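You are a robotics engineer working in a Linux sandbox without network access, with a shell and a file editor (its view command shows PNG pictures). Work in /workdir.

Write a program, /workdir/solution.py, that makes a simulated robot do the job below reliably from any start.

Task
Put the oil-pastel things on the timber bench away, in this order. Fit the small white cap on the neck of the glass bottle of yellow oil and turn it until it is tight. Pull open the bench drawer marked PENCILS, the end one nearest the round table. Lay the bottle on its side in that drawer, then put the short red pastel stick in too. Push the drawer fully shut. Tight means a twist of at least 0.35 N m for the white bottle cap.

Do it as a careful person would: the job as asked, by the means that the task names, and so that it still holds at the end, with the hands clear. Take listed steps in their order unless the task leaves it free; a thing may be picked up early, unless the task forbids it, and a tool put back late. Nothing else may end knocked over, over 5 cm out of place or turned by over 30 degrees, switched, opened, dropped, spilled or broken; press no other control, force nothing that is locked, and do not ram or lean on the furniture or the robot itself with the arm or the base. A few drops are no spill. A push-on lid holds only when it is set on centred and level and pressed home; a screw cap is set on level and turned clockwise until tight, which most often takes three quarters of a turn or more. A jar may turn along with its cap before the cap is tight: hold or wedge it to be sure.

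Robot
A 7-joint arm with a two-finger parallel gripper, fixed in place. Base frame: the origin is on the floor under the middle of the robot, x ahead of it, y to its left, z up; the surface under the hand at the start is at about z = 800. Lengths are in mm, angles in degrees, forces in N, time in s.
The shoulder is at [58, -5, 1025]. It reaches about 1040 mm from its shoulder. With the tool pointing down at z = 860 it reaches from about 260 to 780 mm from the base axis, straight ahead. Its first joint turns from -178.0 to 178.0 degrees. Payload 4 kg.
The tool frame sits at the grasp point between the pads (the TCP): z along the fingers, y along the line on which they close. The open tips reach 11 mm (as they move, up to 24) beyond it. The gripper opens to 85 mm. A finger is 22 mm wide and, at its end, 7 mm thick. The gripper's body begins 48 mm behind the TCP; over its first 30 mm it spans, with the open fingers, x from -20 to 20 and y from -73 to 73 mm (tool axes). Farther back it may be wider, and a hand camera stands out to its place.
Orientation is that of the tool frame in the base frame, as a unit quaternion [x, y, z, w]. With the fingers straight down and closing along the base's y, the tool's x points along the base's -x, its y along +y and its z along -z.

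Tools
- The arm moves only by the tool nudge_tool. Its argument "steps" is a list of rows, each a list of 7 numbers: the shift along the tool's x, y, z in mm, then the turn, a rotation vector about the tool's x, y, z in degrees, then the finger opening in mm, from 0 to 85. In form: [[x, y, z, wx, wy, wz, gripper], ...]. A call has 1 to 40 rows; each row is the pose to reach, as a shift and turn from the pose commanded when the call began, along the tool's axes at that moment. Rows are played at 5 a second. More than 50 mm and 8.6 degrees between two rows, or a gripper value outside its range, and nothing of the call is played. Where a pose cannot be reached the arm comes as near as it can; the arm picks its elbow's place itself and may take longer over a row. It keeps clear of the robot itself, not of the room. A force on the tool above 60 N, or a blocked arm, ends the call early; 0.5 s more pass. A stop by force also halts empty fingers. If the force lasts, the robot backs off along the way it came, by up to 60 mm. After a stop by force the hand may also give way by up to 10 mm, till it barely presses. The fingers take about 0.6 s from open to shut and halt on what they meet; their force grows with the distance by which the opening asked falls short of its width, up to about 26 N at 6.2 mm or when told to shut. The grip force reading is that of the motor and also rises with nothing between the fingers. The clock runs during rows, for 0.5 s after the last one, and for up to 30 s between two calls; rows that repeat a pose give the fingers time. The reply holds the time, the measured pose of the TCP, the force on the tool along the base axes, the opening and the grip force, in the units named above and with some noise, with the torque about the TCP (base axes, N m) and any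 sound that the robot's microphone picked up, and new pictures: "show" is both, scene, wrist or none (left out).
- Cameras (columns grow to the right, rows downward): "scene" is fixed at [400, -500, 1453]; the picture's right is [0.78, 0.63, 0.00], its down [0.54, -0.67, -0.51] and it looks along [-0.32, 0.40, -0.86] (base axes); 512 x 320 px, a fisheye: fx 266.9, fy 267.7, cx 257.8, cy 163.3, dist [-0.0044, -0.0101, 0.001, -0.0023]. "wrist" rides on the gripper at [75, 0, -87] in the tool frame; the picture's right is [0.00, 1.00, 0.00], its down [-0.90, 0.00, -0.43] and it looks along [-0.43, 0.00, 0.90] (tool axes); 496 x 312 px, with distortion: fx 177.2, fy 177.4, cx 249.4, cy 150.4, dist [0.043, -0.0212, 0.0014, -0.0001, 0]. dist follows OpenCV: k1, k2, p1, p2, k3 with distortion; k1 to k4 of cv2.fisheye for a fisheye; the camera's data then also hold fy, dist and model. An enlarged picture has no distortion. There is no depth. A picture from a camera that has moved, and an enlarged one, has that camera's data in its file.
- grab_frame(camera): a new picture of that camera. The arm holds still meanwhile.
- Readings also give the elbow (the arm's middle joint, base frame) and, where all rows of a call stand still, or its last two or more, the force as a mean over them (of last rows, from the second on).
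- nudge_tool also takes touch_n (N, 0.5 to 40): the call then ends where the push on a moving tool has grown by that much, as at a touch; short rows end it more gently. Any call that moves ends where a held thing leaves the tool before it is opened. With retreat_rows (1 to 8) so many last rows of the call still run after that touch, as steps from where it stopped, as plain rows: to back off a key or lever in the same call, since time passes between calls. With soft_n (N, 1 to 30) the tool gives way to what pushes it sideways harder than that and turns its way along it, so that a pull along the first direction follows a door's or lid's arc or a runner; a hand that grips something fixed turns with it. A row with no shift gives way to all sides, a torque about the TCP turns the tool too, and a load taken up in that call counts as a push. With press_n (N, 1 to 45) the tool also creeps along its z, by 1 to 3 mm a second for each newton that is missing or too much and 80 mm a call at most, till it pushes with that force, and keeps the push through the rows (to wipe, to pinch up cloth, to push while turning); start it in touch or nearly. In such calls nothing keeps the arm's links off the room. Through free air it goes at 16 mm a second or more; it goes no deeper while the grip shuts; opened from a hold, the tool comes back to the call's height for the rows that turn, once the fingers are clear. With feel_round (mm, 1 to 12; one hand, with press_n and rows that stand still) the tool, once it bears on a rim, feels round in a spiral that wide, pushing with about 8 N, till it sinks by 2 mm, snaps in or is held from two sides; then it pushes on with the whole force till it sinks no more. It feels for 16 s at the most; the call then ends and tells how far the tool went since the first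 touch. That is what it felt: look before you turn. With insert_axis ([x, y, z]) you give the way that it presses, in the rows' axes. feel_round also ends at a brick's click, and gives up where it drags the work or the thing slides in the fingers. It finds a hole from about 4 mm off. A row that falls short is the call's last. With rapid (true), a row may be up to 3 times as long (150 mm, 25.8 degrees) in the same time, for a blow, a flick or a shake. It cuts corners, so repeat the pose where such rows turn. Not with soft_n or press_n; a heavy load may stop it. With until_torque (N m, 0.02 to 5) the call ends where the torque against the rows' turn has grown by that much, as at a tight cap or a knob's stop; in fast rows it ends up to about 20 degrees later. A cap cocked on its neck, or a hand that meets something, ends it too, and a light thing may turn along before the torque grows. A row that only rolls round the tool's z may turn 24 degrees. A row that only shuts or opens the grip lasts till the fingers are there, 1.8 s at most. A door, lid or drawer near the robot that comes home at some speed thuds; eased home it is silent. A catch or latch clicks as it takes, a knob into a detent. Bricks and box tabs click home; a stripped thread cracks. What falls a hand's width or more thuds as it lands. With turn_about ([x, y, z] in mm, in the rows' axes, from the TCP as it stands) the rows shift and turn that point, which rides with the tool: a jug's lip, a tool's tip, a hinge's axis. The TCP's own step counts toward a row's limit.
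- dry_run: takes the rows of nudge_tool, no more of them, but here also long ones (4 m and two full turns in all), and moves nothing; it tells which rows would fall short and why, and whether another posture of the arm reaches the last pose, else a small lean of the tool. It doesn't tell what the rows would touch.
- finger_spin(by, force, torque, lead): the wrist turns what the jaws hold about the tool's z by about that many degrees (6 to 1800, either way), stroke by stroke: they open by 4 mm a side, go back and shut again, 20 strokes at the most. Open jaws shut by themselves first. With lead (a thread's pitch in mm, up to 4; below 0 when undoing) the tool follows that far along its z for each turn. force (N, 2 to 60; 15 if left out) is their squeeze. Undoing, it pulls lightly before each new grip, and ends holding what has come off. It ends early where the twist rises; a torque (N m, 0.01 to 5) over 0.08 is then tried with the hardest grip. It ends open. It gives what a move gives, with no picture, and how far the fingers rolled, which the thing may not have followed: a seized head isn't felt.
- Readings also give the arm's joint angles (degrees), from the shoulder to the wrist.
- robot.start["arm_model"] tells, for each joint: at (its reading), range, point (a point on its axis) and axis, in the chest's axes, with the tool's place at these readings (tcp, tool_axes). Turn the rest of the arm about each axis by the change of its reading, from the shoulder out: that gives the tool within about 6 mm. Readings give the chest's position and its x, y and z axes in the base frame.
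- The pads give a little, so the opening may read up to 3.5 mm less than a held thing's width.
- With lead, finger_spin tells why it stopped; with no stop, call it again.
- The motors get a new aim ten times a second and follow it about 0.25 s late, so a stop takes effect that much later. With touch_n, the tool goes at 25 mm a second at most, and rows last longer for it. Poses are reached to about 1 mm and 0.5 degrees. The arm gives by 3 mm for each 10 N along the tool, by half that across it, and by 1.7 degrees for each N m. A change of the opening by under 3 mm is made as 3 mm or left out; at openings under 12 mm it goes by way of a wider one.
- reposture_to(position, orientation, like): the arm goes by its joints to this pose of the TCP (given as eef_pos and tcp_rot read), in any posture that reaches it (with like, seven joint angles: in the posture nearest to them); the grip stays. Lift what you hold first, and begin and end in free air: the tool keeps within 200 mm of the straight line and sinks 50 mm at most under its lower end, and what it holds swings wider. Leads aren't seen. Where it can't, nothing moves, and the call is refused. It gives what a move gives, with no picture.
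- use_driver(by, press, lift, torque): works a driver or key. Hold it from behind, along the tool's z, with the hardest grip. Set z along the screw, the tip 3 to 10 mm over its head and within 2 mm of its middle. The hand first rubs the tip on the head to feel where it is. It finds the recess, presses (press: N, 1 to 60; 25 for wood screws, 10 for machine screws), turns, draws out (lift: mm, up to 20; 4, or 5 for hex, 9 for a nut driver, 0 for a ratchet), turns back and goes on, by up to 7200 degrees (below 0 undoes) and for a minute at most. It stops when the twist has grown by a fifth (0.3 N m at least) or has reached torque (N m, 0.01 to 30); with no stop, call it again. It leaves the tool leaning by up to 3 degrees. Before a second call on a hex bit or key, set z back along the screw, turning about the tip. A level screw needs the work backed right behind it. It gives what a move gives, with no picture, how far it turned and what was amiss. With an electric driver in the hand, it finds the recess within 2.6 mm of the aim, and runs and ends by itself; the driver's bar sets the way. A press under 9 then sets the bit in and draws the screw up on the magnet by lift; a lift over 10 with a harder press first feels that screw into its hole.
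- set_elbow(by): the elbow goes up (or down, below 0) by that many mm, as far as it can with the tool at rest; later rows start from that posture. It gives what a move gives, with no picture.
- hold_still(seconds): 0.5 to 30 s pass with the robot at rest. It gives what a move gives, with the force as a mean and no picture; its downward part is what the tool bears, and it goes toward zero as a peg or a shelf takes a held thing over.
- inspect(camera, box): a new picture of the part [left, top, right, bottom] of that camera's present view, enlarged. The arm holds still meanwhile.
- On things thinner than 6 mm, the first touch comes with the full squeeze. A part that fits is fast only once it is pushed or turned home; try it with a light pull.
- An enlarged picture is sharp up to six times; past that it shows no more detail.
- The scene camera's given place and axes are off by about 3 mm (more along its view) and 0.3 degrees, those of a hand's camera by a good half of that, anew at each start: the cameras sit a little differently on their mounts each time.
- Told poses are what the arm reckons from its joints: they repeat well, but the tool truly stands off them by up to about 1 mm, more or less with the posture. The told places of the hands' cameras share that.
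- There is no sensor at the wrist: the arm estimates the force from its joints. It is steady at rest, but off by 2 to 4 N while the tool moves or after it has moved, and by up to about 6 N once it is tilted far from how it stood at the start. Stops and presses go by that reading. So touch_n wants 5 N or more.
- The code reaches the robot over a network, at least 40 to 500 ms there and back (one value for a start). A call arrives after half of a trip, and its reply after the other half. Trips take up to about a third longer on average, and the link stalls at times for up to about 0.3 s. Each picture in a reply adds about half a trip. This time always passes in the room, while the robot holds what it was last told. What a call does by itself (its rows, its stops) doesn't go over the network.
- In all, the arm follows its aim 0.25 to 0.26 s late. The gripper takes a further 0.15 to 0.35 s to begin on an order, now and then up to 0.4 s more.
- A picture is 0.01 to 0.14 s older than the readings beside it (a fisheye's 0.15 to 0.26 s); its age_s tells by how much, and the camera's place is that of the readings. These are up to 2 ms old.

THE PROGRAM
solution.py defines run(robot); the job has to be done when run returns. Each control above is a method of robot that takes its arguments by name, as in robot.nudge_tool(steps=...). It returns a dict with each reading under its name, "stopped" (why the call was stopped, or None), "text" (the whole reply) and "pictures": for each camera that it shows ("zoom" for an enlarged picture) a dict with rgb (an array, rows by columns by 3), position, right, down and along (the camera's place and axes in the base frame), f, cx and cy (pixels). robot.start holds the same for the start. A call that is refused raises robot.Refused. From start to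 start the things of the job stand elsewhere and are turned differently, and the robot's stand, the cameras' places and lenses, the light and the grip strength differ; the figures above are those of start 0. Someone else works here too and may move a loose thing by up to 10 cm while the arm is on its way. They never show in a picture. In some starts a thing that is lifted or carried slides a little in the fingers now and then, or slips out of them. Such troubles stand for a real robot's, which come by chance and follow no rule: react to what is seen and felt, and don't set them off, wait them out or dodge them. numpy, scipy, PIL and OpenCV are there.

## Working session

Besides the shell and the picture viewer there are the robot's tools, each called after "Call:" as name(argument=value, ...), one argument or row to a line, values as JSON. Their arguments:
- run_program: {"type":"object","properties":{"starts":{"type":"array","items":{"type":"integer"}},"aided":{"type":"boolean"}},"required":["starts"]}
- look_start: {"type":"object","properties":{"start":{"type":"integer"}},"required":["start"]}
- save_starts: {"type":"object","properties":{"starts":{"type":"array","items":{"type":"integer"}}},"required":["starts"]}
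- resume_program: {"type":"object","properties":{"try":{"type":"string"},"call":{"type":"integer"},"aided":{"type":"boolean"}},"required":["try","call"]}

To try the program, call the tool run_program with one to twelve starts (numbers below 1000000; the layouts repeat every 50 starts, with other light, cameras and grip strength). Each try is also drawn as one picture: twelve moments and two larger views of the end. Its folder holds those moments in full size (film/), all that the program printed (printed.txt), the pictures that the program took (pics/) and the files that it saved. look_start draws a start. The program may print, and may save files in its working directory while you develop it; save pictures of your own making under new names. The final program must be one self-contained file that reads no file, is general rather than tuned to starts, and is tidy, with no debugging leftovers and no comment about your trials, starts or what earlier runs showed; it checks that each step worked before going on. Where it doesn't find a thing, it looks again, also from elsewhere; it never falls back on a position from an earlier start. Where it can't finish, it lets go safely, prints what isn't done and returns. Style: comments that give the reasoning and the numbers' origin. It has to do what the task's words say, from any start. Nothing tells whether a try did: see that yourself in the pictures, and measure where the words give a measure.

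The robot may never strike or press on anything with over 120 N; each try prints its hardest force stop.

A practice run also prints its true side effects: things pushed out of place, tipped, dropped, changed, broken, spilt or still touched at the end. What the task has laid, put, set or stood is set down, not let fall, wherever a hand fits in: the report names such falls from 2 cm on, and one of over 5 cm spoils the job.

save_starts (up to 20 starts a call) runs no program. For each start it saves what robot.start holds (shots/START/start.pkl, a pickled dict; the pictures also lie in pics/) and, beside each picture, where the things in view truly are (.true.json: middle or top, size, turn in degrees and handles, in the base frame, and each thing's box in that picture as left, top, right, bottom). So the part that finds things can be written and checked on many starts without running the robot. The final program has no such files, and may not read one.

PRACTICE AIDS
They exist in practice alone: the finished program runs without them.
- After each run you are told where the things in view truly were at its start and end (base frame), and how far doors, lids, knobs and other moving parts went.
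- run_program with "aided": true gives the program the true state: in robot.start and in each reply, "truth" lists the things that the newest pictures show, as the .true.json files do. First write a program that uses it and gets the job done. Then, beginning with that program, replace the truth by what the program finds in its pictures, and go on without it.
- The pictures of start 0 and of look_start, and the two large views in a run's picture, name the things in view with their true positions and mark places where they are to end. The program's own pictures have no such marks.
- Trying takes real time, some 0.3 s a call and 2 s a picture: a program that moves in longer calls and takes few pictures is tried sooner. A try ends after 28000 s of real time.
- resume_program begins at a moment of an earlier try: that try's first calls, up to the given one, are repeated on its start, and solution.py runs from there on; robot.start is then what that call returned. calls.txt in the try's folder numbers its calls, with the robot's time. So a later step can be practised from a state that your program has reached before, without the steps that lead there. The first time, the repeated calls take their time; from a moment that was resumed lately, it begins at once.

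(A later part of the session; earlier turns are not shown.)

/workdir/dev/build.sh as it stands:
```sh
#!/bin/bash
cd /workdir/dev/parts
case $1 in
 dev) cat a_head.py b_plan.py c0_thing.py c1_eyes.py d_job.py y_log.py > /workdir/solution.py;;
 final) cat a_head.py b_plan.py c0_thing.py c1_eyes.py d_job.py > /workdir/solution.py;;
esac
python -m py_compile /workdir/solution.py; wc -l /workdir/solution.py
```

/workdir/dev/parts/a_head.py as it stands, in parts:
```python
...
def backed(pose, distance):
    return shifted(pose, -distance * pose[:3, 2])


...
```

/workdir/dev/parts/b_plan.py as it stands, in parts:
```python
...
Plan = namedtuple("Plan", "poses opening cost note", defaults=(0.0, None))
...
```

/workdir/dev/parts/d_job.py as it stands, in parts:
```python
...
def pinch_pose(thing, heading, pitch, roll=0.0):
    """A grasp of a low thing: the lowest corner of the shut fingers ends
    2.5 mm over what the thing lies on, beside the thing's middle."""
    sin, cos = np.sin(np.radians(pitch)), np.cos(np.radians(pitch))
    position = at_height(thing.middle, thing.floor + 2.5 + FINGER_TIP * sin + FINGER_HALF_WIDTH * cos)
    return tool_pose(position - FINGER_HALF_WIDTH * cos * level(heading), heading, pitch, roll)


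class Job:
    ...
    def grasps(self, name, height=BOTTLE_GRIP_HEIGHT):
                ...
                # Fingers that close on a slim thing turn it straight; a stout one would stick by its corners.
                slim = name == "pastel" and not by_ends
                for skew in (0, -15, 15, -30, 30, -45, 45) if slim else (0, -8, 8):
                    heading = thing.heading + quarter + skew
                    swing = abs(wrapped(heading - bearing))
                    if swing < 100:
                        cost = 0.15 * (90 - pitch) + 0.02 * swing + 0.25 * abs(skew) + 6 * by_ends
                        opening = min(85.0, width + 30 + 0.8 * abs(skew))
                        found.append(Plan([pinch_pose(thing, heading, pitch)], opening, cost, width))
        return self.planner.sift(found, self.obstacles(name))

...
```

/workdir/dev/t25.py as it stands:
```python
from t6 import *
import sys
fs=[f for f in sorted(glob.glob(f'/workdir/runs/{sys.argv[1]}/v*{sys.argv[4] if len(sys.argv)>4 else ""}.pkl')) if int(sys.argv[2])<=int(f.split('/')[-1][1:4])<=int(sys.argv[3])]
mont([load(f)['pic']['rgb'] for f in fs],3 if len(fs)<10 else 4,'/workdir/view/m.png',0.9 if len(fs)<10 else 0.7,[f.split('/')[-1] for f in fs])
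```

```bash
cd /workdir/dev; python t25.py 038_start216 0 400 _find_handle; sed -n 1,400p ../runs/038_start215/log.txt | grep -v "PIC" | cut -c1-170 | sed -n 14,110p
```

```text
17 t37 go<pick<cap_bottle p [630.9, -50.7, 895.9] F [0.9, -1.6, 0.8] M [0.63, 0.21, 0.09] w 60.0 0.0 j [-8, 43, -6, 71, 4, 66, 97] 
  LOOK cap [631.9 -51.4 809.5] 0  score 0.74 change 1.0 
19 t39 go<pick<cap_bottle p [632.3, -51.7, 895.6] F [0.1, -0.8, 1.1] M [0.51, 0.16, 0.08] w 60.0 0.0 j [-8, 43, -6, 71, 4, 66, 97] 
20 t40 go<pick<cap_bottle p [631.6, -51.8, 862.6] F [1.0, 0.1, 0.7] M [0.29, 0.2, 0.19] w 60.0 0.0 j [-8, 45, -6, 73, 5, 62, 96] 
  LOOK cap [632.1 -50.9 809.5] 0  score 0.73 change 0.6 
22 t43 feel<pick<cap_bottle p [632.3, -50.8, 825.7] F [2.0, -2.2, 1.3] M [0.53, 0.43, 0.14] w 60.0 0.0 j [-8, 48, -6, 75, 5, 57, 96] 
23 t44 go<settle<pick<cap_bottle p [632.3, -50.7, 825.2] F [1.5, -2.0, 0.3] M [0.45, 0.13, 0.09] w 60.0 0.0 j [-9, 48, -6, 76, 5, 56, 97] 
24 t45 grip<pick<cap_bottle p [632.3, -51.7, 824.6] F [-1.8, -0.3, -0.9] M [0.27, -0.03, 0.17] w 33.8 27.0 j [-9, 48, -6, 76, 5, 56, 97] mean force: [-0.9, -0.83, -0.62]
25 t46 go<cap_bottle p [629.7, -52.3, 866.3] F [0.7, -1.8, 0.4] M [0.6, -0.06, 0.05] w 33.8 26.8 j [-9, 45, -6, 74, 5, 62, 96] 
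26 t48 go<cap_bottle p [630.6, -53.1, 995.1] F [-1.6, -0.5, -0.5] M [0.41, -0.23, -0.14] w 33.8 27.0 j [-9, 39, -8, 60, 5, 81, 97] 
27 t50 go<cap_bottle p [599.4, -200.9, 995.0] F [0.8, -1.3, -0.4] M [0.36, 0.18, -0.05] w 0.0 21.9 j [-23, 39, -6, 60, 3, 81, 113] heard: thud|stopped in row 6: the held 
!! stop 27 go<cap_bottle stopped in row 6: the held thing left the tool; the commanded pose is now the measured one
28 t52 grip<let_go p [599.4, -201.0, 995.3] F [0.3, -1.8, -0.1] M [0.39, 0.06, 0.07] w 0.0 22.4 j [-23, 39, -6, 60, 4, 81, 113] mean force: [0.23, -1.86, -0.13]
29 t54 grip<let_go p [599.4, -200.9, 995.3] F [0.2, -1.8, -0.2] M [0.39, 0.05, 0.07] w 25.8 0.1 j [-23, 39, -6, 60, 4, 81, 113] mean force: [0.26, -1.85, -0.15]
30 t55 go<let_go p [599.4, -200.9, 1035.2] F [0.2, -0.6, -1.7] M [0.37, 0.14, -0.03] w 25.8 0.1 j [-23, 38, -6, 54, 4, 88, 113] 
31 t56 go<let_go p [599.4, -201.0, 1034.9] F [0.1, -0.6, -1.6] M [0.37, 0.13, -0.03] w 25.8 0.1 j [-23, 39, -6, 53, 4, 88, 113] 
!! let go 31
32 t62 reposture<travel<travel<look_from_above<need<cap_bottle p [568.8, -172.0, 1166.9] F [0.2, 0.3, -1.3] M [0.33, -0.14, 0.28] w 25.8 0.0 j [-17, 8, 2, 83, 0, 57, 0] 
  LOOK cap [ 634.4 -622.2  817. ] 176 lying score 0.28 change inf 
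  LOOK cap [ 691.2 -723.9  817. ] 167 lying score 0.17 change inf 
  LOOK cap [ 797.5 -564.2  817. ] 168 lying score 0.24 change inf 
37 t68 reposture<travel<travel<look_from_above<need<cap_bottle p [733.0, -227.6, 1166.5] F [-0.5, 0.4, -1.1] M [0.23, -0.14, 0.26] w 25.8 0.1 j [-26, 41, 4, 32, -23, 83, 
  LOOK cap [ 687.  -708.2  811.5] 0  score 0.20 change 5.6 
  LOOK cap [ 686.5 -706.3  811.8] 0  score 0.23 change 21.5 
  LOOK cap [ 598.6 -256.8  817. ] 136 lying score 0.21 change inf 
42 t75 reposture<travel<travel<look_from_above<need<cap_bottle p [568.5, -266.6, 1166.9] F [1.1, -1.5, -1.3] M [0.29, 0.35, 0.11] w 25.8 0.2 j [-21, 19, -7, 70, 26, 70, -
  LOOK cap [ 525.5 -207.8  811. ] 0 INVERTED score 0.78 change inf 
45 t81 reposture<travel<travel<pick<move_on_bench<cap_bottle p [518.6, -137.9, 1019.9] F [2.2, -3.1, -0.5] M [0.34, -0.01, -0.06] w 25.8 0.0 j [32, 32, 23, 102, 52, 68, -
46 t83 grip<pick<move_on_bench<cap_bottle p [518.6, -138.0, 1019.8] F [0.5, -3.4, -1.0] M [0.19, -0.17, 0.07] w 60.0 0.0 j [32, 32, 23, 102, 53, 68, -126] mean force: [0.
  LOOK cap [ 525.  -205.8  810.5] 0 INVERTED score 0.78 change 2.1 
48 t86 go<pick<move_on_bench<cap_bottle p [516.7, -136.2, 858.8] F [1.4, -1.3, 1.0] M [0.37, 0.05, 0.23] w 60.0 0.2 j [32, 51, 23, 107, 55, 53, -145] 
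  LOOK cap [ 525.2 -205.1  809.8] 0 INVERTED score 0.75 change 1.1 
50 t87 go<pick<move_on_bench<cap_bottle p [518.0, -135.1, 858.0] F [2.4, -2.2, 0.9] M [0.48, 0.09, 0.01] w 60.0 0.0 j [32, 51, 23, 107, 55, 53, -144] 
51 t88 go<pick<move_on_bench<cap_bottle p [520.9, -162.6, 841.7] F [1.3, 0.3, 0.3] M [0.27, -0.06, 0.28] w 60.0 0.2 j [30, 54, 25, 107, 57, 49, -147] 
  LOOK cap [ 525.2 -205.3  809.5] 0 INVERTED score 0.76 change 0.4 
53 t91 feel<pick<move_on_bench<cap_bottle p [523.8, -195.5, 823.4] F [1.0, -0.9, 0.9] M [0.33, 0.27, 0.13] w 60.0 0.1 j [27, 57, 27, 108, 61, 44, -149] 
54 t92 go<settle<pick<move_on_bench<cap_bottle p [525.1, -195.7, 822.3] F [-0.7, -1.2, -1.0] M [0.05, -0.16, 0.21] w 60.0 0.0 j [27, 56, 27, 108, 61, 43, -149] 
55 t93 go<settle<pick<move_on_bench<cap_bottle p [523.4, -195.3, 822.9] F [0.2, -3.2, -2.2] M [0.17, -0.11, 0.08] w 60.0 0.0 j [28, 56, 27, 108, 61, 44, -149] 
56 t94 go<settle<pick<move_on_bench<cap_bottle p [524.5, -196.0, 823.0] F [-0.2, -2.8, -2.2] M [0.0, -0.18, 0.08] w 60.0 0.0 j [27, 56, 27, 108, 61, 44, -149] 
57 t95 grip<pick<move_on_bench<cap_bottle p [524.4, -196.0, 822.9] F [-0.2, -2.8, -2.2] M [0.0, -0.19, 0.08] w 34.6 26.6 j [27, 56, 27, 108, 61, 44, -149] mean force: [-0
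58 t96 go<move_on_bench<cap_bottle p [524.9, -195.6, 836.5] F [1.3, -3.5, -3.1] M [-0.04, 0.0, -0.1] w 34.6 26.5 j [27, 55, 27, 108, 61, 45, -147] 
59 t103 go<move_on_bench<cap_bottle p [632.6, -64.4, 847.9] F [-1.5, -2.9, 0.8] M [0.57, -0.29, -0.02] w 33.1 27.0 j [-19, 59, -25, 52, 14, 84, -36] 
60 t104 feel<set_down<move_on_bench<cap_bottle p [633.0, -64.6, 846.5] F [-0.9, -2.4, 2.7] M [0.62, -0.07, -0.04] w 32.7 26.9 j [-19, 60, -25, 52, 14, 84, -36] stopped in
61 t106 feel<set_down<move_on_bench<cap_bottle p [635.0, -66.1, 845.5] F [-1.9, 0.0, 1.8] M [0.23, -0.14, -0.09] w 32.7 26.8 j [-20, 60, -25, 53, 14, 84, -36] stopped in 
62 t108 grip<set_down<move_on_bench<cap_bottle p [635.0, -66.1, 845.5] F [-1.8, 0.0, 1.1] M [0.23, -0.15, -0.1] w 60.8 0.1 j [-20, 60, -25, 53, 14, 84, -36] mean force: [
63 t109 go<move_on_bench<cap_bottle p [641.2, -70.9, 872.5] F [-2.2, 0.0, -0.3] M [0.26, -0.2, -0.12] w 60.8 0.0 j [-19, 59, -25, 48, 13, 88, -35] 
64 t111 go<move_on_bench<cap_bottle p [624.2, -66.7, 1020.6] F [0.4, -2.1, 0.2] M [0.54, 0.22, -0.24] w 60.8 0.0 j [-17, 53, -24, 33, 11, 109, -35] 
65 t115 reposture<travel<travel<pick<move_on_bench<cap_bottle p [637.9, -89.9, 1078.4] F [0.0, -0.6, -2.8] M [0.04, -0.08, 0.37] w 60.8 0.0 j [8, 31, 0, 69, 36, 77, -73] 
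66 t118 reposture<travel<travel<pick<move_on_bench<cap_bottle p [580.8, -14.7, 1020.1] F [1.9, -1.8, -0.7] M [0.5, -0.08, 0.53] w 60.8 0.0 j [38, 20, 20, 110, 60, 45, -10
67 t119 grip<pick<move_on_bench<cap_bottle p [580.9, -14.8, 1020.3] F [2.0, -1.8, -0.6] M [0.5, -0.07, 0.53] w 70.7 0.1 j [38, 20, 20, 110, 60, 45, -109] mean force: [2.0
  LOOK cap [625.  -63.3 817. ] 147 lying score 0.68 change 6.1 
69 t122 go<pick<move_on_bench<cap_bottle p [578.0, -22.3, 870.3] F [-0.1, -0.6, 0.6] M [0.6, -0.1, 0.5] w 70.7 0.0 j [40, 38, 26, 123, 99, 27, -157] 
  LOOK cap [624.  -62.3 817. ] 148 lying score 0.66 change 1.7 
71 t123 go<pick<move_on_bench<cap_bottle p [577.1, -22.7, 871.5] F [-0.1, 0.6, -0.6] M [0.33, -0.4, 0.26] w 70.7 0.0 j [40, 38, 26, 124, 101, 27, -158] 
72 t124 go<pick<move_on_bench<cap_bottle p [594.6, -38.5, 851.2] F [-1.0, -0.7, -0.3] M [0.24, -0.23, 0.56] w 70.7 0.1 j [35, 42, 25, 122, 108, 27, -164] 
  LOOK cap [624.  -62.6 817. ] 147 lying score 0.64 change 0.5 
74 t127 feel<pick<move_on_bench<cap_bottle p [617.8, -56.7, 826.8] F [-0.9, 1.4, 1.3] M [0.12, -0.28, 0.36] w 70.7 0.0 j [25, 45, 16, 119, 114, 32, -166] 
75 t128 go<settle<pick<move_on_bench<cap_bottle p [617.2, -57.9, 827.1] F [0.8, -2.0, 0.1] M [0.31, -0.11, 0.48] w 70.7 0.0 j [25, 45, 16, 119, 114, 32, -166] 
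76 t129 go<settle<pick<move_on_bench<cap_bottle p [617.1, -55.8, 825.7] F [1.5, -0.7, -0.5] M [0.26, -0.09, 0.37] w 70.7 0.1 j [25, 45, 16, 119, 114, 32, -166] 
77 t130 go<settle<pick<move_on_bench<cap_bottle p [617.9, -58.0, 826.4] F [1.9, 0.4, 1.5] M [0.49, 0.28, 0.16] w 70.7 0.0 j [25, 45, 16, 119, 114, 32, -166] 
78 t130 go<settle<pick<move_on_bench<cap_bottle p [618.1, -56.1, 826.6] F [-0.8, -0.5, 0.9] M [0.42, -0.12, 0.32] w 70.7 0.1 j [25, 45, 16, 119, 114, 32, -166] 
79 t133 grip<pick<move_on_bench<cap_bottle p [617.6, -55.9, 826.8] F [1.0, -1.2, -0.8] M [0.34, -0.07, 0.26] w 33.8 27.0 j [25, 45, 16, 119, 114, 32, -165] mean force: [0
80 t134 go<move_on_bench<cap_bottle p [617.6, -56.0, 840.1] F [0.4, -1.1, -2.0] M [0.28, -0.36, 0.24] w 33.8 27.5 j [26, 43, 16, 119, 111, 31, -162] 
81 t140 go<move_on_bench<cap_bottle p [654.0, -47.6, 850.7] F [-0.8, -2.0, 1.3] M [0.67, 0.06, -0.17] w 33.8 26.9 j [-27, 62, -32, 52, 5, 80, -67] 
82 t143 feel<set_down<move_on_bench<cap_bottle p [653.5, -47.8, 828.8] F [-0.3, -0.8, 3.6] M [0.3, 0.19, 0.12] w 33.8 26.8 j [-27, 64, -32, 53, 6, 78, -67] stopped in row
83 t145 grip<set_down<move_on_bench<cap_bottle p [653.6, -47.6, 828.8] F [-0.3, -0.4, 2.9] M [0.3, 0.16, 0.11] w 70.7 0.0 j [-27, 64, -32, 53, 6, 78, -67] mean force: [-0
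84 t146 go<move_on_bench<cap_bottle p [658.5, -63.7, 873.2] F [1.4, 0.1, -0.6] M [0.45, 0.32, -0.13] w 70.7 0.0 j [-27, 63, -32, 46, 5, 86, -67] 
85 t148 go<move_on_bench<cap_bottle p [642.7, -59.4, 1019.8] F [0.0, -0.3, 0.5] M [0.29, 0.04, -0.07] w 70.7 0.0 j [-26, 55, -34, 34, 4, 104, -72] 
86 t156 reposture<travel<travel<pick<cap_bottle p [651.3, -40.5, 1020.4] F [0.4, -2.0, -1.0] M [0.49, 0.18, -0.06] w 70.7 0.0 j [-6, 42, -6, 51, 4, 88, 18] 
87 t157 grip<pick<cap_bottle p [651.3, -40.5, 1020.3] F [0.4, -1.9, -1.0] M [0.49, 0.18, -0.06] w 60.0 0.1 j [-6, 42, -6, 51, 4, 88, 18] mean force: [0.4, -1.93, -1.04]
  LOOK cap [651.5 -43.6 810.2] 0  score 0.76 change 3.1 
89 t159 go<pick<cap_bottle p [650.9, -43.7, 895.7] F [0.3, -1.0, 0.4] M [0.5, -0.03, 0.3] w 60.0 0.0 j [-7, 46, -5, 66, 4, 69, 18] 
  LOOK cap [651.2 -43.3 809.5] 0  score 0.74 change 0.8 
91 t161 go<pick<cap_bottle p [651.7, -43.1, 894.5] F [-1.3, -0.8, 2.0] M [0.35, -0.08, 0.08] w 60.0 0.0 j [-7, 46, -5, 66, 4, 69, 18] 
92 t162 go<pick<cap_bottle p [650.9, -43.8, 862.8] F [-0.2, -0.8, 2.0] M [0.36, -0.08, 0.2] w 60.0 0.0 j [-7, 48, -5, 68, 4, 64, 18] 
  LOOK cap [651.  -43.3 809. ] 0  score 0.72 change 0.6 
94 t165 feel<pick<cap_bottle p [651.6, -43.6, 826.5] F [-0.3, 0.0, 0.8] M [0.46, -0.25, 0.17] w 60.0 0.2 j [-6, 50, -5, 70, 5, 60, 17] 
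95 t166 go<settle<pick<cap_bottle p [650.8, -42.7, 824.0] F [0.3, -2.2, 2.9] M [0.57, 0.16, -0.05] w 60.0 0.1 j [-7, 50, -5, 70, 4, 60, 18] 
96 t167 go<settle<pick<cap_bottle p [651.9, -43.8, 825.3] F [1.1, -1.4, 1.9] M [0.53, 0.11, 0.06] w 60.0 0.1 j [-7, 50, -5, 71, 5, 59, 18] 
97 t169 grip<pick<cap_bottle p [651.9, -43.8, 825.5] F [1.1, -1.5, 1.9] M [0.54, 0.1, 0.06] w 34.6 26.6 j [-7, 50, -5, 71, 5, 59, 18] mean force: [1.08, -1.44, 1.92]
98 t170 go<cap_bottle p [650.9, -40.7, 866.1] F [-1.1, -2.1, 0.4] M [0.62, -0.08, 0.23] w 34.6 26.8 j [-7, 48, -5, 68, 4, 65, 17] 
99 t172 go<cap_bottle p [651.5, -40.7, 995.5] F [0.1, -1.8, -2.3] M [0.58, -0.1, 0.07] w 34.6 26.2 j [-6, 42, -5, 54, 4, 84, 18] 
100 t175 go<cap_bottle p [626.9, -122.1, 994.8] F [1.8, -0.8, 0.2] M [0.41, 0.54, 0.22] w 1.9 2.5 j [-20, 41, -16, 58, 10, 82, 72] stopped in row 11: the held thing left 
!! stop 100 go<cap_bottle stopped in row 11: the held thing left the tool; the commanded pose is now the measured one
101 t176 grip<let_go p [627.0, -122.2, 995.0] F [1.2, -0.6, 0.9] M [0.39, 0.32, 0.22] w 0.0 21.6 j [-20, 41, -16, 58, 10, 82, 72] mean force: [1.17, -0.62, 0.92]
102 t178 grip<let_go p [627.0, -122.3, 995.0] F [1.2, -0.6, 0.9] M [0.4, 0.31, 0.23] w 28.1 0.0 j [-20, 41, -16, 58, 10, 82, 72] mean force: [1.17, -0.6, 0.93]
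103 t180 go<let_go p [626.6, -122.5, 1035.2] F [0.5, -1.8, 1.2] M [0.62, 0.14, -0.29] w 28.1 0.0 j [-19, 40, -16, 52, 10, 89, 73] 
104 t180 go<let_go p [627.3, -121.8, 1034.8] F [2.0, -1.6, 1.5] M [0.47, 0.23, -0.15] w 28.1 0.0 j [-19, 40, -16, 51, 10, 89, 73] 
!! let go 104
105 t187 reposture<travel<travel<look_from_above<need<cap_bottle p [590.7, -127.9, 1166.7] F [0.0, 0.6, -0.2] M [0.27, 0.14, 0.03] w 28.1 0.0 j [1, 12, 9, 80, 14, 61, -30
  LOOK cap [ 662.  -692.2  817. ] 177 lying score 0.31 change inf 
  LOOK cap [ 661.7 -627.5  817. ] 181 lying score 0.27 change inf 
  LOOK cap [ 615.5 -400.8  811.2] 0  score 0.27 change 17.4 
110 t192 reposture<travel<travel<look_from_above<need<cap_bottle p [728.6, -177.2, 1166.6] F [-0.4, 1.9, 1.4] M [0.2, -0.03, 0.01] w 28.1 0.1 j [-21, 33, -6, 48, -5, 69, 
  LOOK cap [ 702.2 -701.5  817. ] 2 lying score 0.28 change inf 
  LOOK cap [ 701.8 -726.4  817. ] 5 lying score 0.23 change inf 
  LOOK cap [ 673.2 -633.7  811.2] 0  score 0.22 change 6.2 
```

View /workdir/view/m.png

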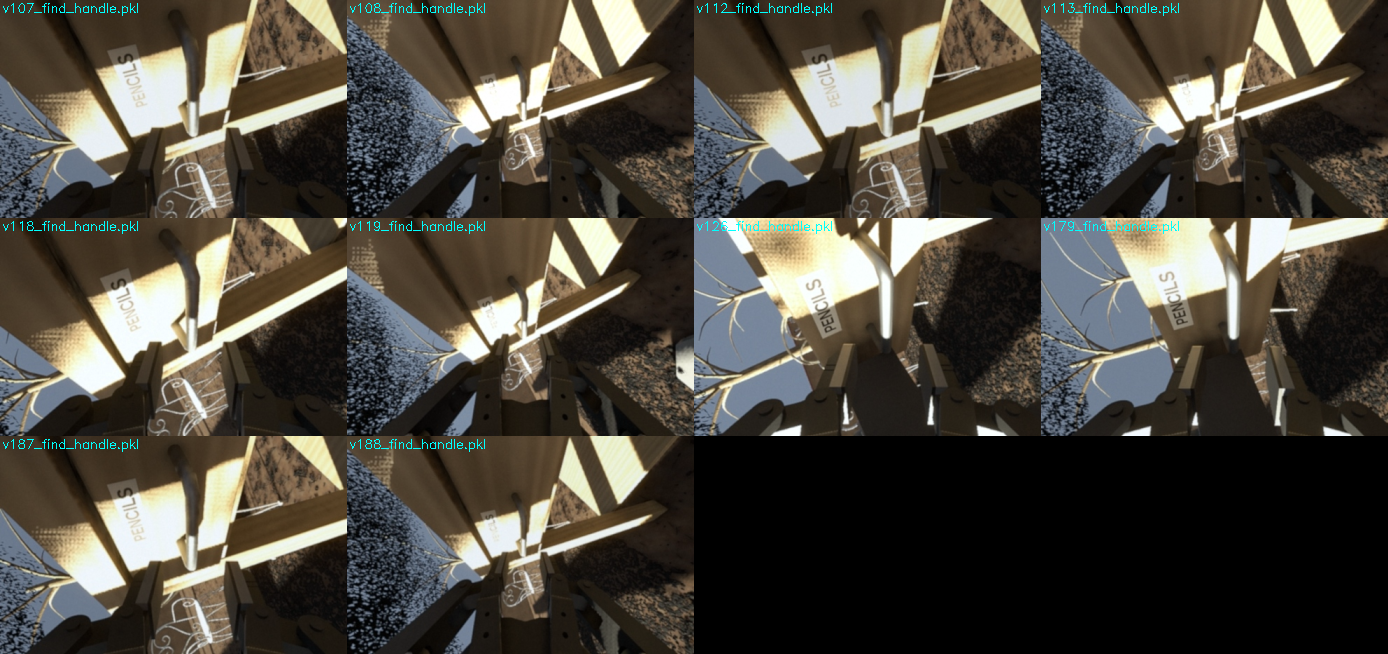

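View /workdir/runs/038_start215/film.png

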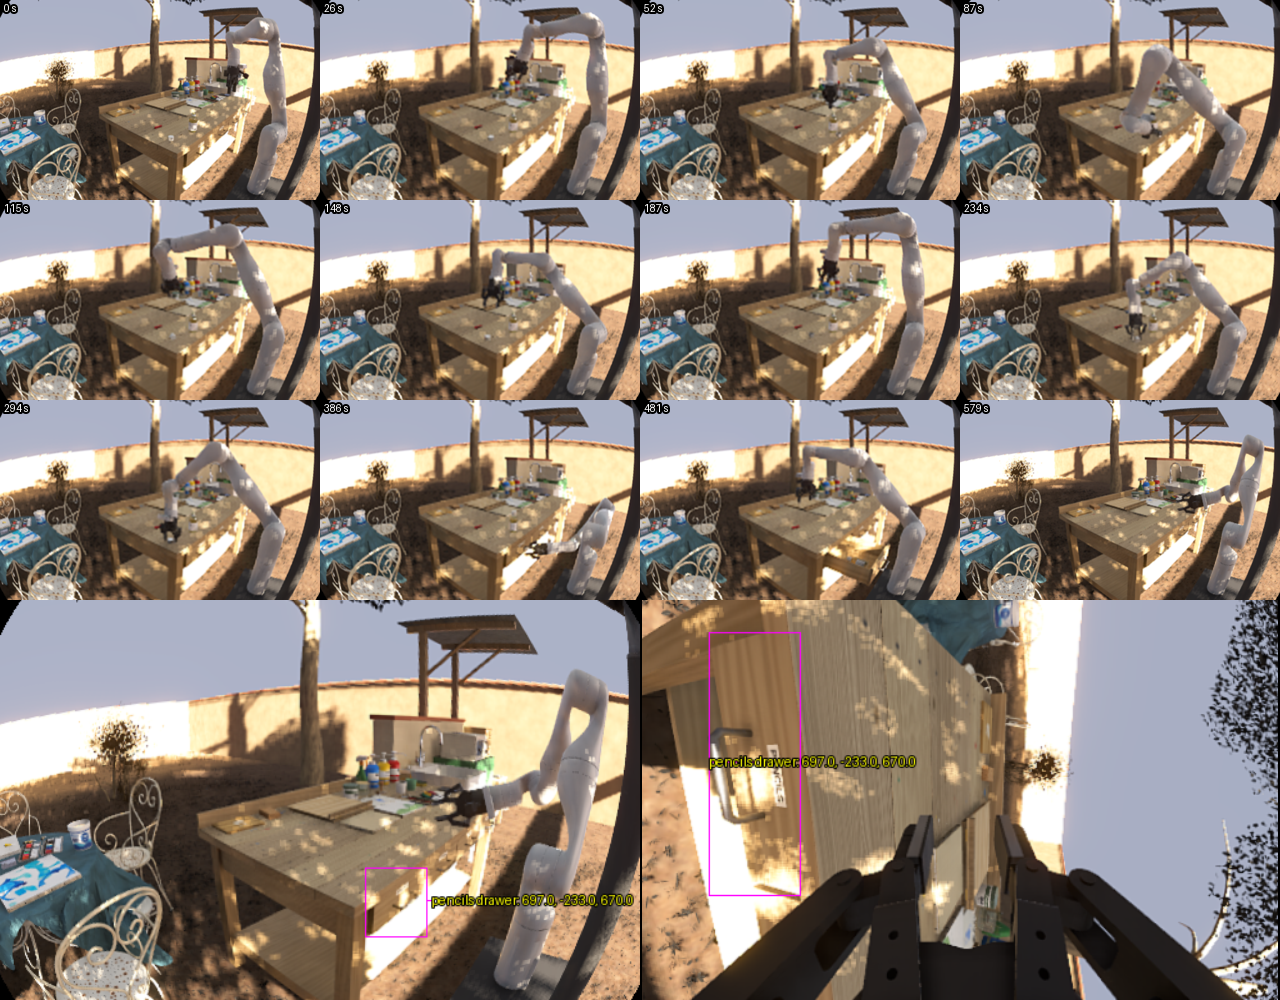

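```bash
cd /workdir/dev; awk '/^246 /,/^285 /' ../runs/038_start215/log.txt | cut -c1-200; python t25.py 038_start215 246 275
```

```text
246 t454 go<lay_bottle p [345.2, -196.2, 1020.9] F [1.3, -1.3, -0.5] M [0.35, 0.23, -0.09] w 84.7 0.1 j [-57, 9, -26, 103, 4, 69, 30] 
247 PIC zoom<close_look<find_again<lay_bottle
  LOOK bottle [ 357.2 -196.8  667. ] 3 lying score 0.64 change 5.2 
248 t460 reposture<travel<travel<pick<move_on_bench<rearrange<put_pastel p [738.8, -115.6, 1019.4] F [0.8, -1.5, -0.2] M [0.27, -0.07, 0.17] w 84.7 0.1 j [-10, 50, -1, 34, 1, 86, 1] 
249 t462 grip<pick<move_on_bench<rearrange<put_pastel p [738.6, -115.7, 1019.9] F [0.9, -1.0, 0.2] M [0.25, -0.05, 0.06] w 85.1 0.0 j [-10, 50, -1, 34, 1, 86, 1] mean force: [0.88, -1.03, 0.18]
250 PIC zoom<close_look<find_again<look_again<pick<move_on_bench<rearrange<put_pastel
  LOOK pastel [ 812.2 -127.7  806. ] 261 lying score 0.79 change 1.0 
251 t464 go<pick<move_on_bench<rearrange<put_pastel p [798.2, -125.8, 896.8] F [-0.9, 0.3, 2.4] M [0.27, -0.08, 0.28] w 84.7 0.1 j [-10, 65, -1, 26, 0, 80, 2] 
252 PIC zoom<close_look<find_again<look_again<pick<move_on_bench<rearrange<put_pastel
  LOOK pastel [ 812.2 -127.7  806. ] 441 lying score 0.79 change 0.4 
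253 t465 go<pick<move_on_bench<rearrange<put_pastel p [798.9, -125.0, 897.5] F [-2.6, -1.3, 0.4] M [0.47, -0.41, 0.21] w 85.1 0.1 j [-10, 65, 0, 26, 0, 80, 0] 
254 t466 go<pick<move_on_bench<rearrange<put_pastel p [803.4, -126.4, 865.3] F [-0.2, -0.5, 0.6] M [0.36, -0.21, 0.17] w 84.7 0.0 j [-10, 67, 0, 27, 0, 76, 0] 
255 PIC zoom<close_look<find_again<look_again<pick<move_on_bench<rearrange<put_pastel
  LOOK pastel [ 812.2 -127.7  806. ] 441 lying score 0.78 change 0.0 
256 t469 feel<pick<move_on_bench<rearrange<put_pastel p [810.0, -127.2, 828.3] F [0.2, -1.0, -1.0] M [0.49, -0.03, 0.16] w 84.7 0.1 j [-10, 70, 0, 26, 0, 74, 1] 
257 t470 go<settle<pick<move_on_bench<rearrange<put_pastel p [810.6, -127.7, 828.8] F [-0.1, -0.2, -0.9] M [0.41, -0.06, 0.14] w 85.1 0.0 j [-10, 70, 0, 27, 0, 73, 0] 
258 t472 grip<pick<move_on_bench<rearrange<put_pastel p [810.8, -128.8, 836.0] F [-0.8, -0.8, 0.2] M [0.43, -0.39, -0.01] w 24.7 0.0 j [-10, 69, -1, 28, 0, 73, 1] mean force: [0.0, -1.11, 1.73]|stoppe
!! stop 258 grip<pick<move_on_bench<rearrange<put_pastel stopped in row 3: the held thing left the tool; the commanded pose is now the measured one
259 t474 grip<pick<move_on_bench<rearrange<put_pastel p [810.9, -128.7, 834.0] F [0.4, -1.6, 0.0] M [0.54, 0.06, 0.2] w 84.7 0.0 j [-10, 69, 0, 28, 0, 73, 1] mean force: [0.25, -1.4, 0.44]
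260 t476 go<pick<move_on_bench<rearrange<put_pastel p [798.1, -125.4, 897.8] F [0.7, -0.9, -1.1] M [0.41, 0.05, 0.01] w 84.7 0.0 j [-10, 64, 0, 26, 0, 79, 1] 
261 t478 go<pick<move_on_bench<rearrange<put_pastel p [739.4, -115.8, 1019.7] F [0.3, -0.8, -0.2] M [0.43, -0.08, -0.01] w 84.7 0.1 j [-10, 50, -1, 34, 0, 86, 1] 
!! pick failed pastel 261
262 t481 reposture<travel<travel<pick<move_on_bench<rearrange<put_pastel p [738.4, -115.1, 1019.9] F [0.5, -2.4, -0.7] M [0.6, -0.13, 0.12] w 84.7 0.1 j [-10, 50, -1, 35, 1, 85, 0] 
263 t482 grip<pick<move_on_bench<rearrange<put_pastel p [738.6, -114.9, 1019.9] F [0.6, -2.4, -0.7] M [0.61, -0.12, 0.12] w 84.7 0.3 j [-10, 50, -1, 35, 0, 85, 0] mean force: [0.63, -2.42, -0.68]
264 PIC zoom<close_look<find_again<look_again<pick<move_on_bench<rearrange<put_pastel
  LOOK pastel [ 821.2 -109.7  806. ] 435 lying score 0.79 change 23.1 
!! again pastel [ 812.2 -127.7  806. ] [ 821.2 -109.7  806. ]
265 t484 go<pick<move_on_bench<rearrange<put_pastel p [807.4, -105.9, 896.1] F [0.8, -0.2, -1.7] M [0.32, -0.09, 0.15] w 84.7 0.1 j [-8, 67, 1, 21, 0, 82, -7] 
266 PIC zoom<close_look<find_again<look_again<pick<move_on_bench<rearrange<put_pastel
  LOOK pastel [ 821.2 -109.7  806. ] 435 lying score 0.79 change 0.0 
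267 t486 go<pick<move_on_bench<rearrange<put_pastel p [807.4, -106.1, 897.8] F [1.2, -2.3, -2.1] M [0.67, -0.06, -0.01] w 84.7 0.2 j [-8, 67, 1, 21, 0, 82, -7] 
268 t487 go<pick<move_on_bench<rearrange<put_pastel p [813.2, -107.7, 865.6] F [-0.2, 0.9, 2.6] M [0.26, -0.09, 0.36] w 84.7 0.1 j [-8, 69, 1, 22, 0, 79, -7] 
269 PIC zoom<close_look<find_again<look_again<pick<move_on_bench<rearrange<put_pastel
  LOOK pastel [ 822.2 -109.7  806. ] 435 lying score 0.79 change 1.0 
270 t490 feel<pick<move_on_bench<rearrange<put_pastel p [818.9, -109.1, 827.6] F [0.4, -1.8, -0.1] M [0.58, 0.05, 0.2] w 84.7 0.0 j [-8, 72, 1, 23, 0, 76, -7] 
271 t490 go<settle<pick<move_on_bench<rearrange<put_pastel p [819.1, -109.3, 829.4] F [1.5, -0.9, 0.9] M [0.35, 0.2, 0.16] w 84.7 0.0 j [-8, 72, 1, 23, 0, 76, -6] 
272 t491 go<settle<pick<move_on_bench<rearrange<put_pastel p [820.0, -108.1, 827.5] F [0.3, 0.8, 1.0] M [0.11, -0.03, -0.01] w 84.7 0.1 j [-7, 73, 2, 21, 0, 77, -7] 
273 t492 go<settle<pick<move_on_bench<rearrange<put_pastel p [819.8, -110.0, 828.0] F [0.9, -0.6, -1.7] M [0.35, -0.01, -0.02] w 84.7 0.1 j [-8, 72, 1, 22, 0, 76, -7] 
274 t493 go<settle<pick<move_on_bench<rearrange<put_pastel p [819.1, -109.1, 828.3] F [-1.3, -1.2, -0.4] M [0.37, -0.22, 0.12] w 84.7 0.1 j [-8, 72, 1, 23, 0, 76, -7] 
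275 t496 grip<pick<move_on_bench<rearrange<put_pastel p [819.1, -109.0, 828.6] F [-1.4, -1.5, -0.6] M [0.3, -0.26, 0.09] w 63.8 26.8 j [-8, 72, 1, 23, 0, 76, -7] mean force: [-1.32, -1.34, -0.53]
276 t497 go<move_on_bench<rearrange<put_pastel p [818.7, -109.1, 842.3] F [1.6, -1.7, -1.0] M [0.53, 0.05, 0.08] w 63.8 26.9 j [-8, 71, 1, 21, 0, 78, -7] 
277 t500 go<move_on_bench<rearrange<put_pastel p [634.6, -110.5, 842.1] F [-0.3, -2.3, -0.1] M [0.81, -0.14, 0.12] w 63.8 26.7 j [-21, 44, -12, 83, 4, 45, 30] 
278 t503 feel<set_down<move_on_bench<rearrange<put_pastel p [633.9, -109.7, 828.6] F [-0.5, -1.0, 1.6] M [0.61, 0.11, 0.37] w 63.8 26.4 j [-20, 45, -12, 84, 4, 43, 30] stopped in row 8: the force on t
279 t504 grip<set_down<move_on_bench<rearrange<put_pastel p [633.9, -109.7, 828.6] F [-0.3, -1.0, 0.8] M [0.59, 0.1, 0.36] w 85.1 0.0 j [-20, 45, -12, 84, 4, 43, 30] mean force: [-0.34, -0.97, 0.93]
280 t506 go<move_on_bench<rearrange<put_pastel p [623.4, -114.2, 897.5] F [1.1, -0.4, -0.2] M [0.38, 0.06, -0.02] w 85.1 0.0 j [-22, 38, -13, 82, 3, 52, 31] 
281 t508 go<move_on_bench<rearrange<put_pastel p [622.9, -113.0, 1020.3] F [2.0, -1.4, -1.0] M [0.25, 0.41, -0.14] w 85.1 0.0 j [-21, 32, -13, 68, 2, 71, 30] 
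282 t516 reposture<travel<travel<pick<put_pastel p [629.1, -89.7, 1020.0] F [0.7, -2.1, -0.4] M [0.65, 0.17, 0.14] w 85.1 0.0 j [1, 34, 5, 67, 12, 74, -70] 
283 t518 grip<pick<put_pastel p [629.2, -89.6, 1019.7] F [0.7, -2.1, -0.4] M [0.65, 0.17, 0.14] w 36.1 0.0 j [1, 34, 5, 67, 12, 74, -70] mean force: [0.66, -2.09, -0.4]
284 PIC zoom<close_look<find_again<look_again<pick<put_pastel
  LOOK pastel [ 636.1 -108.9  806. ] 470 lying score 0.79 change 0.0 
285 t520 go<pick<put_pastel p [627.9, -88.9, 896.3] F [0.3, 1.2, 0.2] M [0.24, 0.13, 0.02] w 36.5 0.0 j [2, 40, 6, 80, 12, 56, -74] 
```

View /workdir/view/m.png

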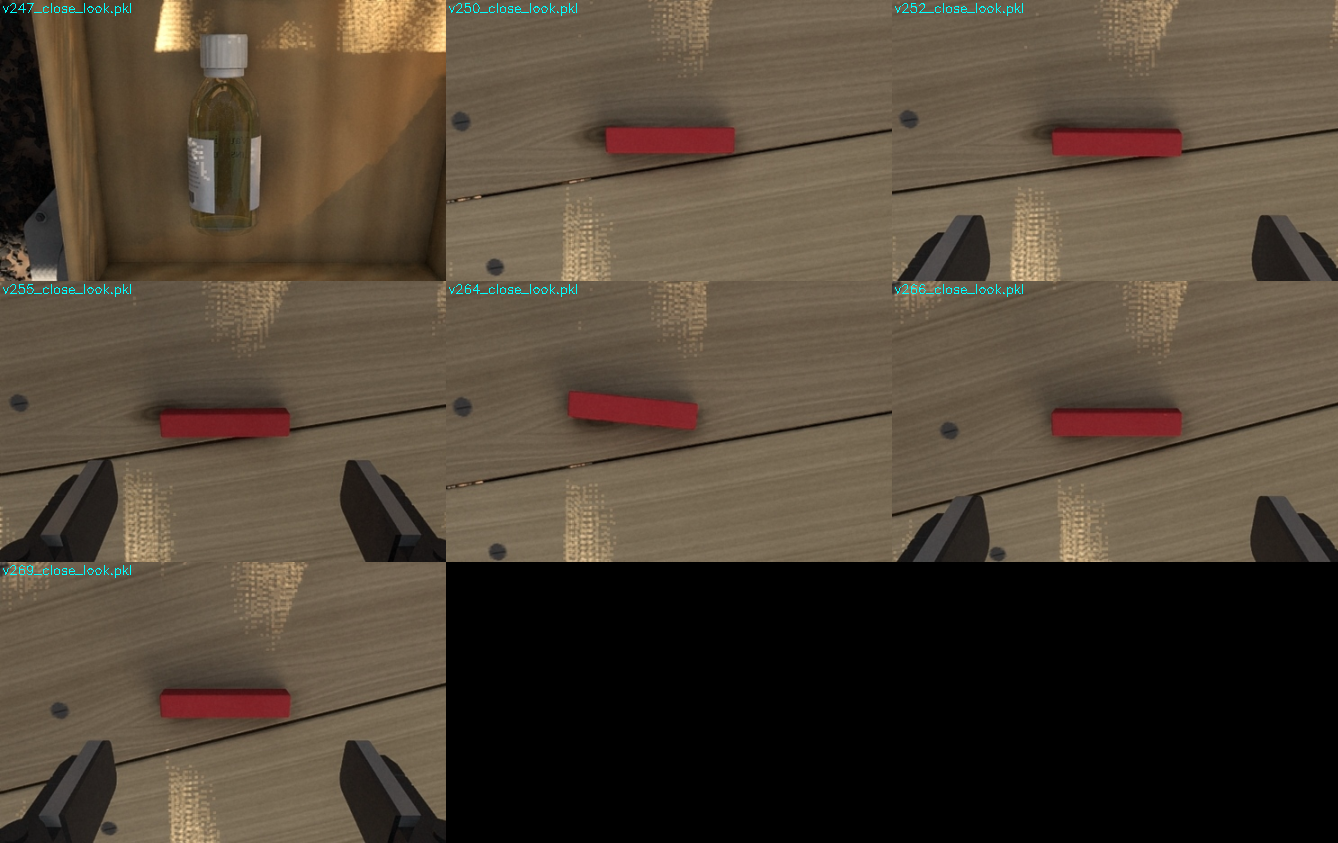

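```bash
cd /workdir/runs; grep -H "grip<pick<move_on_bench.* w 6[2-5]\.[0-9] 2[0-9]" 0[23]*/log.txt | cut -c1-150; cd ../dev; python - <<'E'
p='/workdir/dev/parts/d_job.py'
s=open(p).read()
old='''                        found.append(Plan([pinch_pose(thing, heading, pitch)], opening, cost, width))
'''
new='''                        # Wide apart, the finger tips reach some 6 mm less far than when shut.
                        pose = backed(pinch_pose(thing, heading, pitch), -5 if width > 50 else 0)
                        found.append(Plan([pose], opening, cost, width))
'''
assert old in s
open(p,'w').write(s.replace(old,new))
E
./build.sh dev
```

```text
033_start21/log.txt:254 t455 nudge_tool<grip<pick<move_on_bench<move_on_bench<rearrange<put_pastel p [788.1, 424.7, 829.3] F [-0.1, 0.4, -0.1] M [-0.1
034_start21/log.txt:195 t392 nudge_tool<grip<pick<move_on_bench<move_on_bench<rearrange<put_pastel p [788.8, 424.7, 828.9] F [1.6, -1.2, 0.4] M [0.18,
035_start170/log.txt:147 t327 grip<pick<move_on_bench<rearrange<put_pastel p [388.7, -685.8, 828.6] F [-1.2, 0.7, 0.1] M [-0.24, -0.18, -0.11] w 64.0 
038_start215/log.txt:275 t496 grip<pick<move_on_bench<rearrange<put_pastel p [819.1, -109.0, 828.6] F [-1.4, -1.5, -0.6] M [0.3, -0.26, 0.09] w 63.8 2
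1696 /workdir/solution.py
```

Call:
resume_program(
  try="038_start215",
  call=1,
)

```text
start 215: the program crashed; ended at 8 s after 0 calls; force stops 0; side effects: none; picture: runs/039_start215/film.png
truly, at the start (base frame, mm): linseed oil bottle middle [591.0, -234.0, 871.0], turned 172.0 degrees; pencils drawer middle [697.0, -233.0, 670.0], slid to 0.0 (shut 0.0, open 340.0); dark red pastel middle [812.0, -126.0, 806.0], turned 171.0 degrees
truly, at the end (base frame, mm): linseed oil bottle middle [591.0, -234.0, 871.0], turned 172.0 degrees; pencils drawer middle [697.0, -233.0, 670.0], slid to 0.0 (shut 0.0, open 340.0); dark red pastel middle [812.0, -126.0, 806.0], turned 171.0 degrees
truly, parts that move: pencils drawer slides from 0 (shut) to 340 (open) mm: 0 at the start, 0 to 0 on the way, 0 at the end
Traceback (most recent call last):
  File "solution.py", line 1696, in run
    _run(Log(robot))
    ~~~~^^^^^^^^^^^^
  File "solution.py", line 1625, in run
    job = Job(robot)
  File "solution.py", line 1692, in __init__
    def __init__(s, r): JOB[0] = s; _Job.__init__(s, r)
                                    ~~~~~~~~~~~~~^^^^^^
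  File "solution.py", line 921, in __init__
    self.eyes = Eyes(self.hand)
                ~~~~^^^^^^^^^^^
  File "solution.py", line 785, in __init__
    self.first_view = View(hand.reading["pictures"]["wrist"], hand.pose, hand.width)
                           ~~~~~~~~~~~~~~~~~~~~~~~~^^^^^^^^^
KeyError: 'wrist'
```

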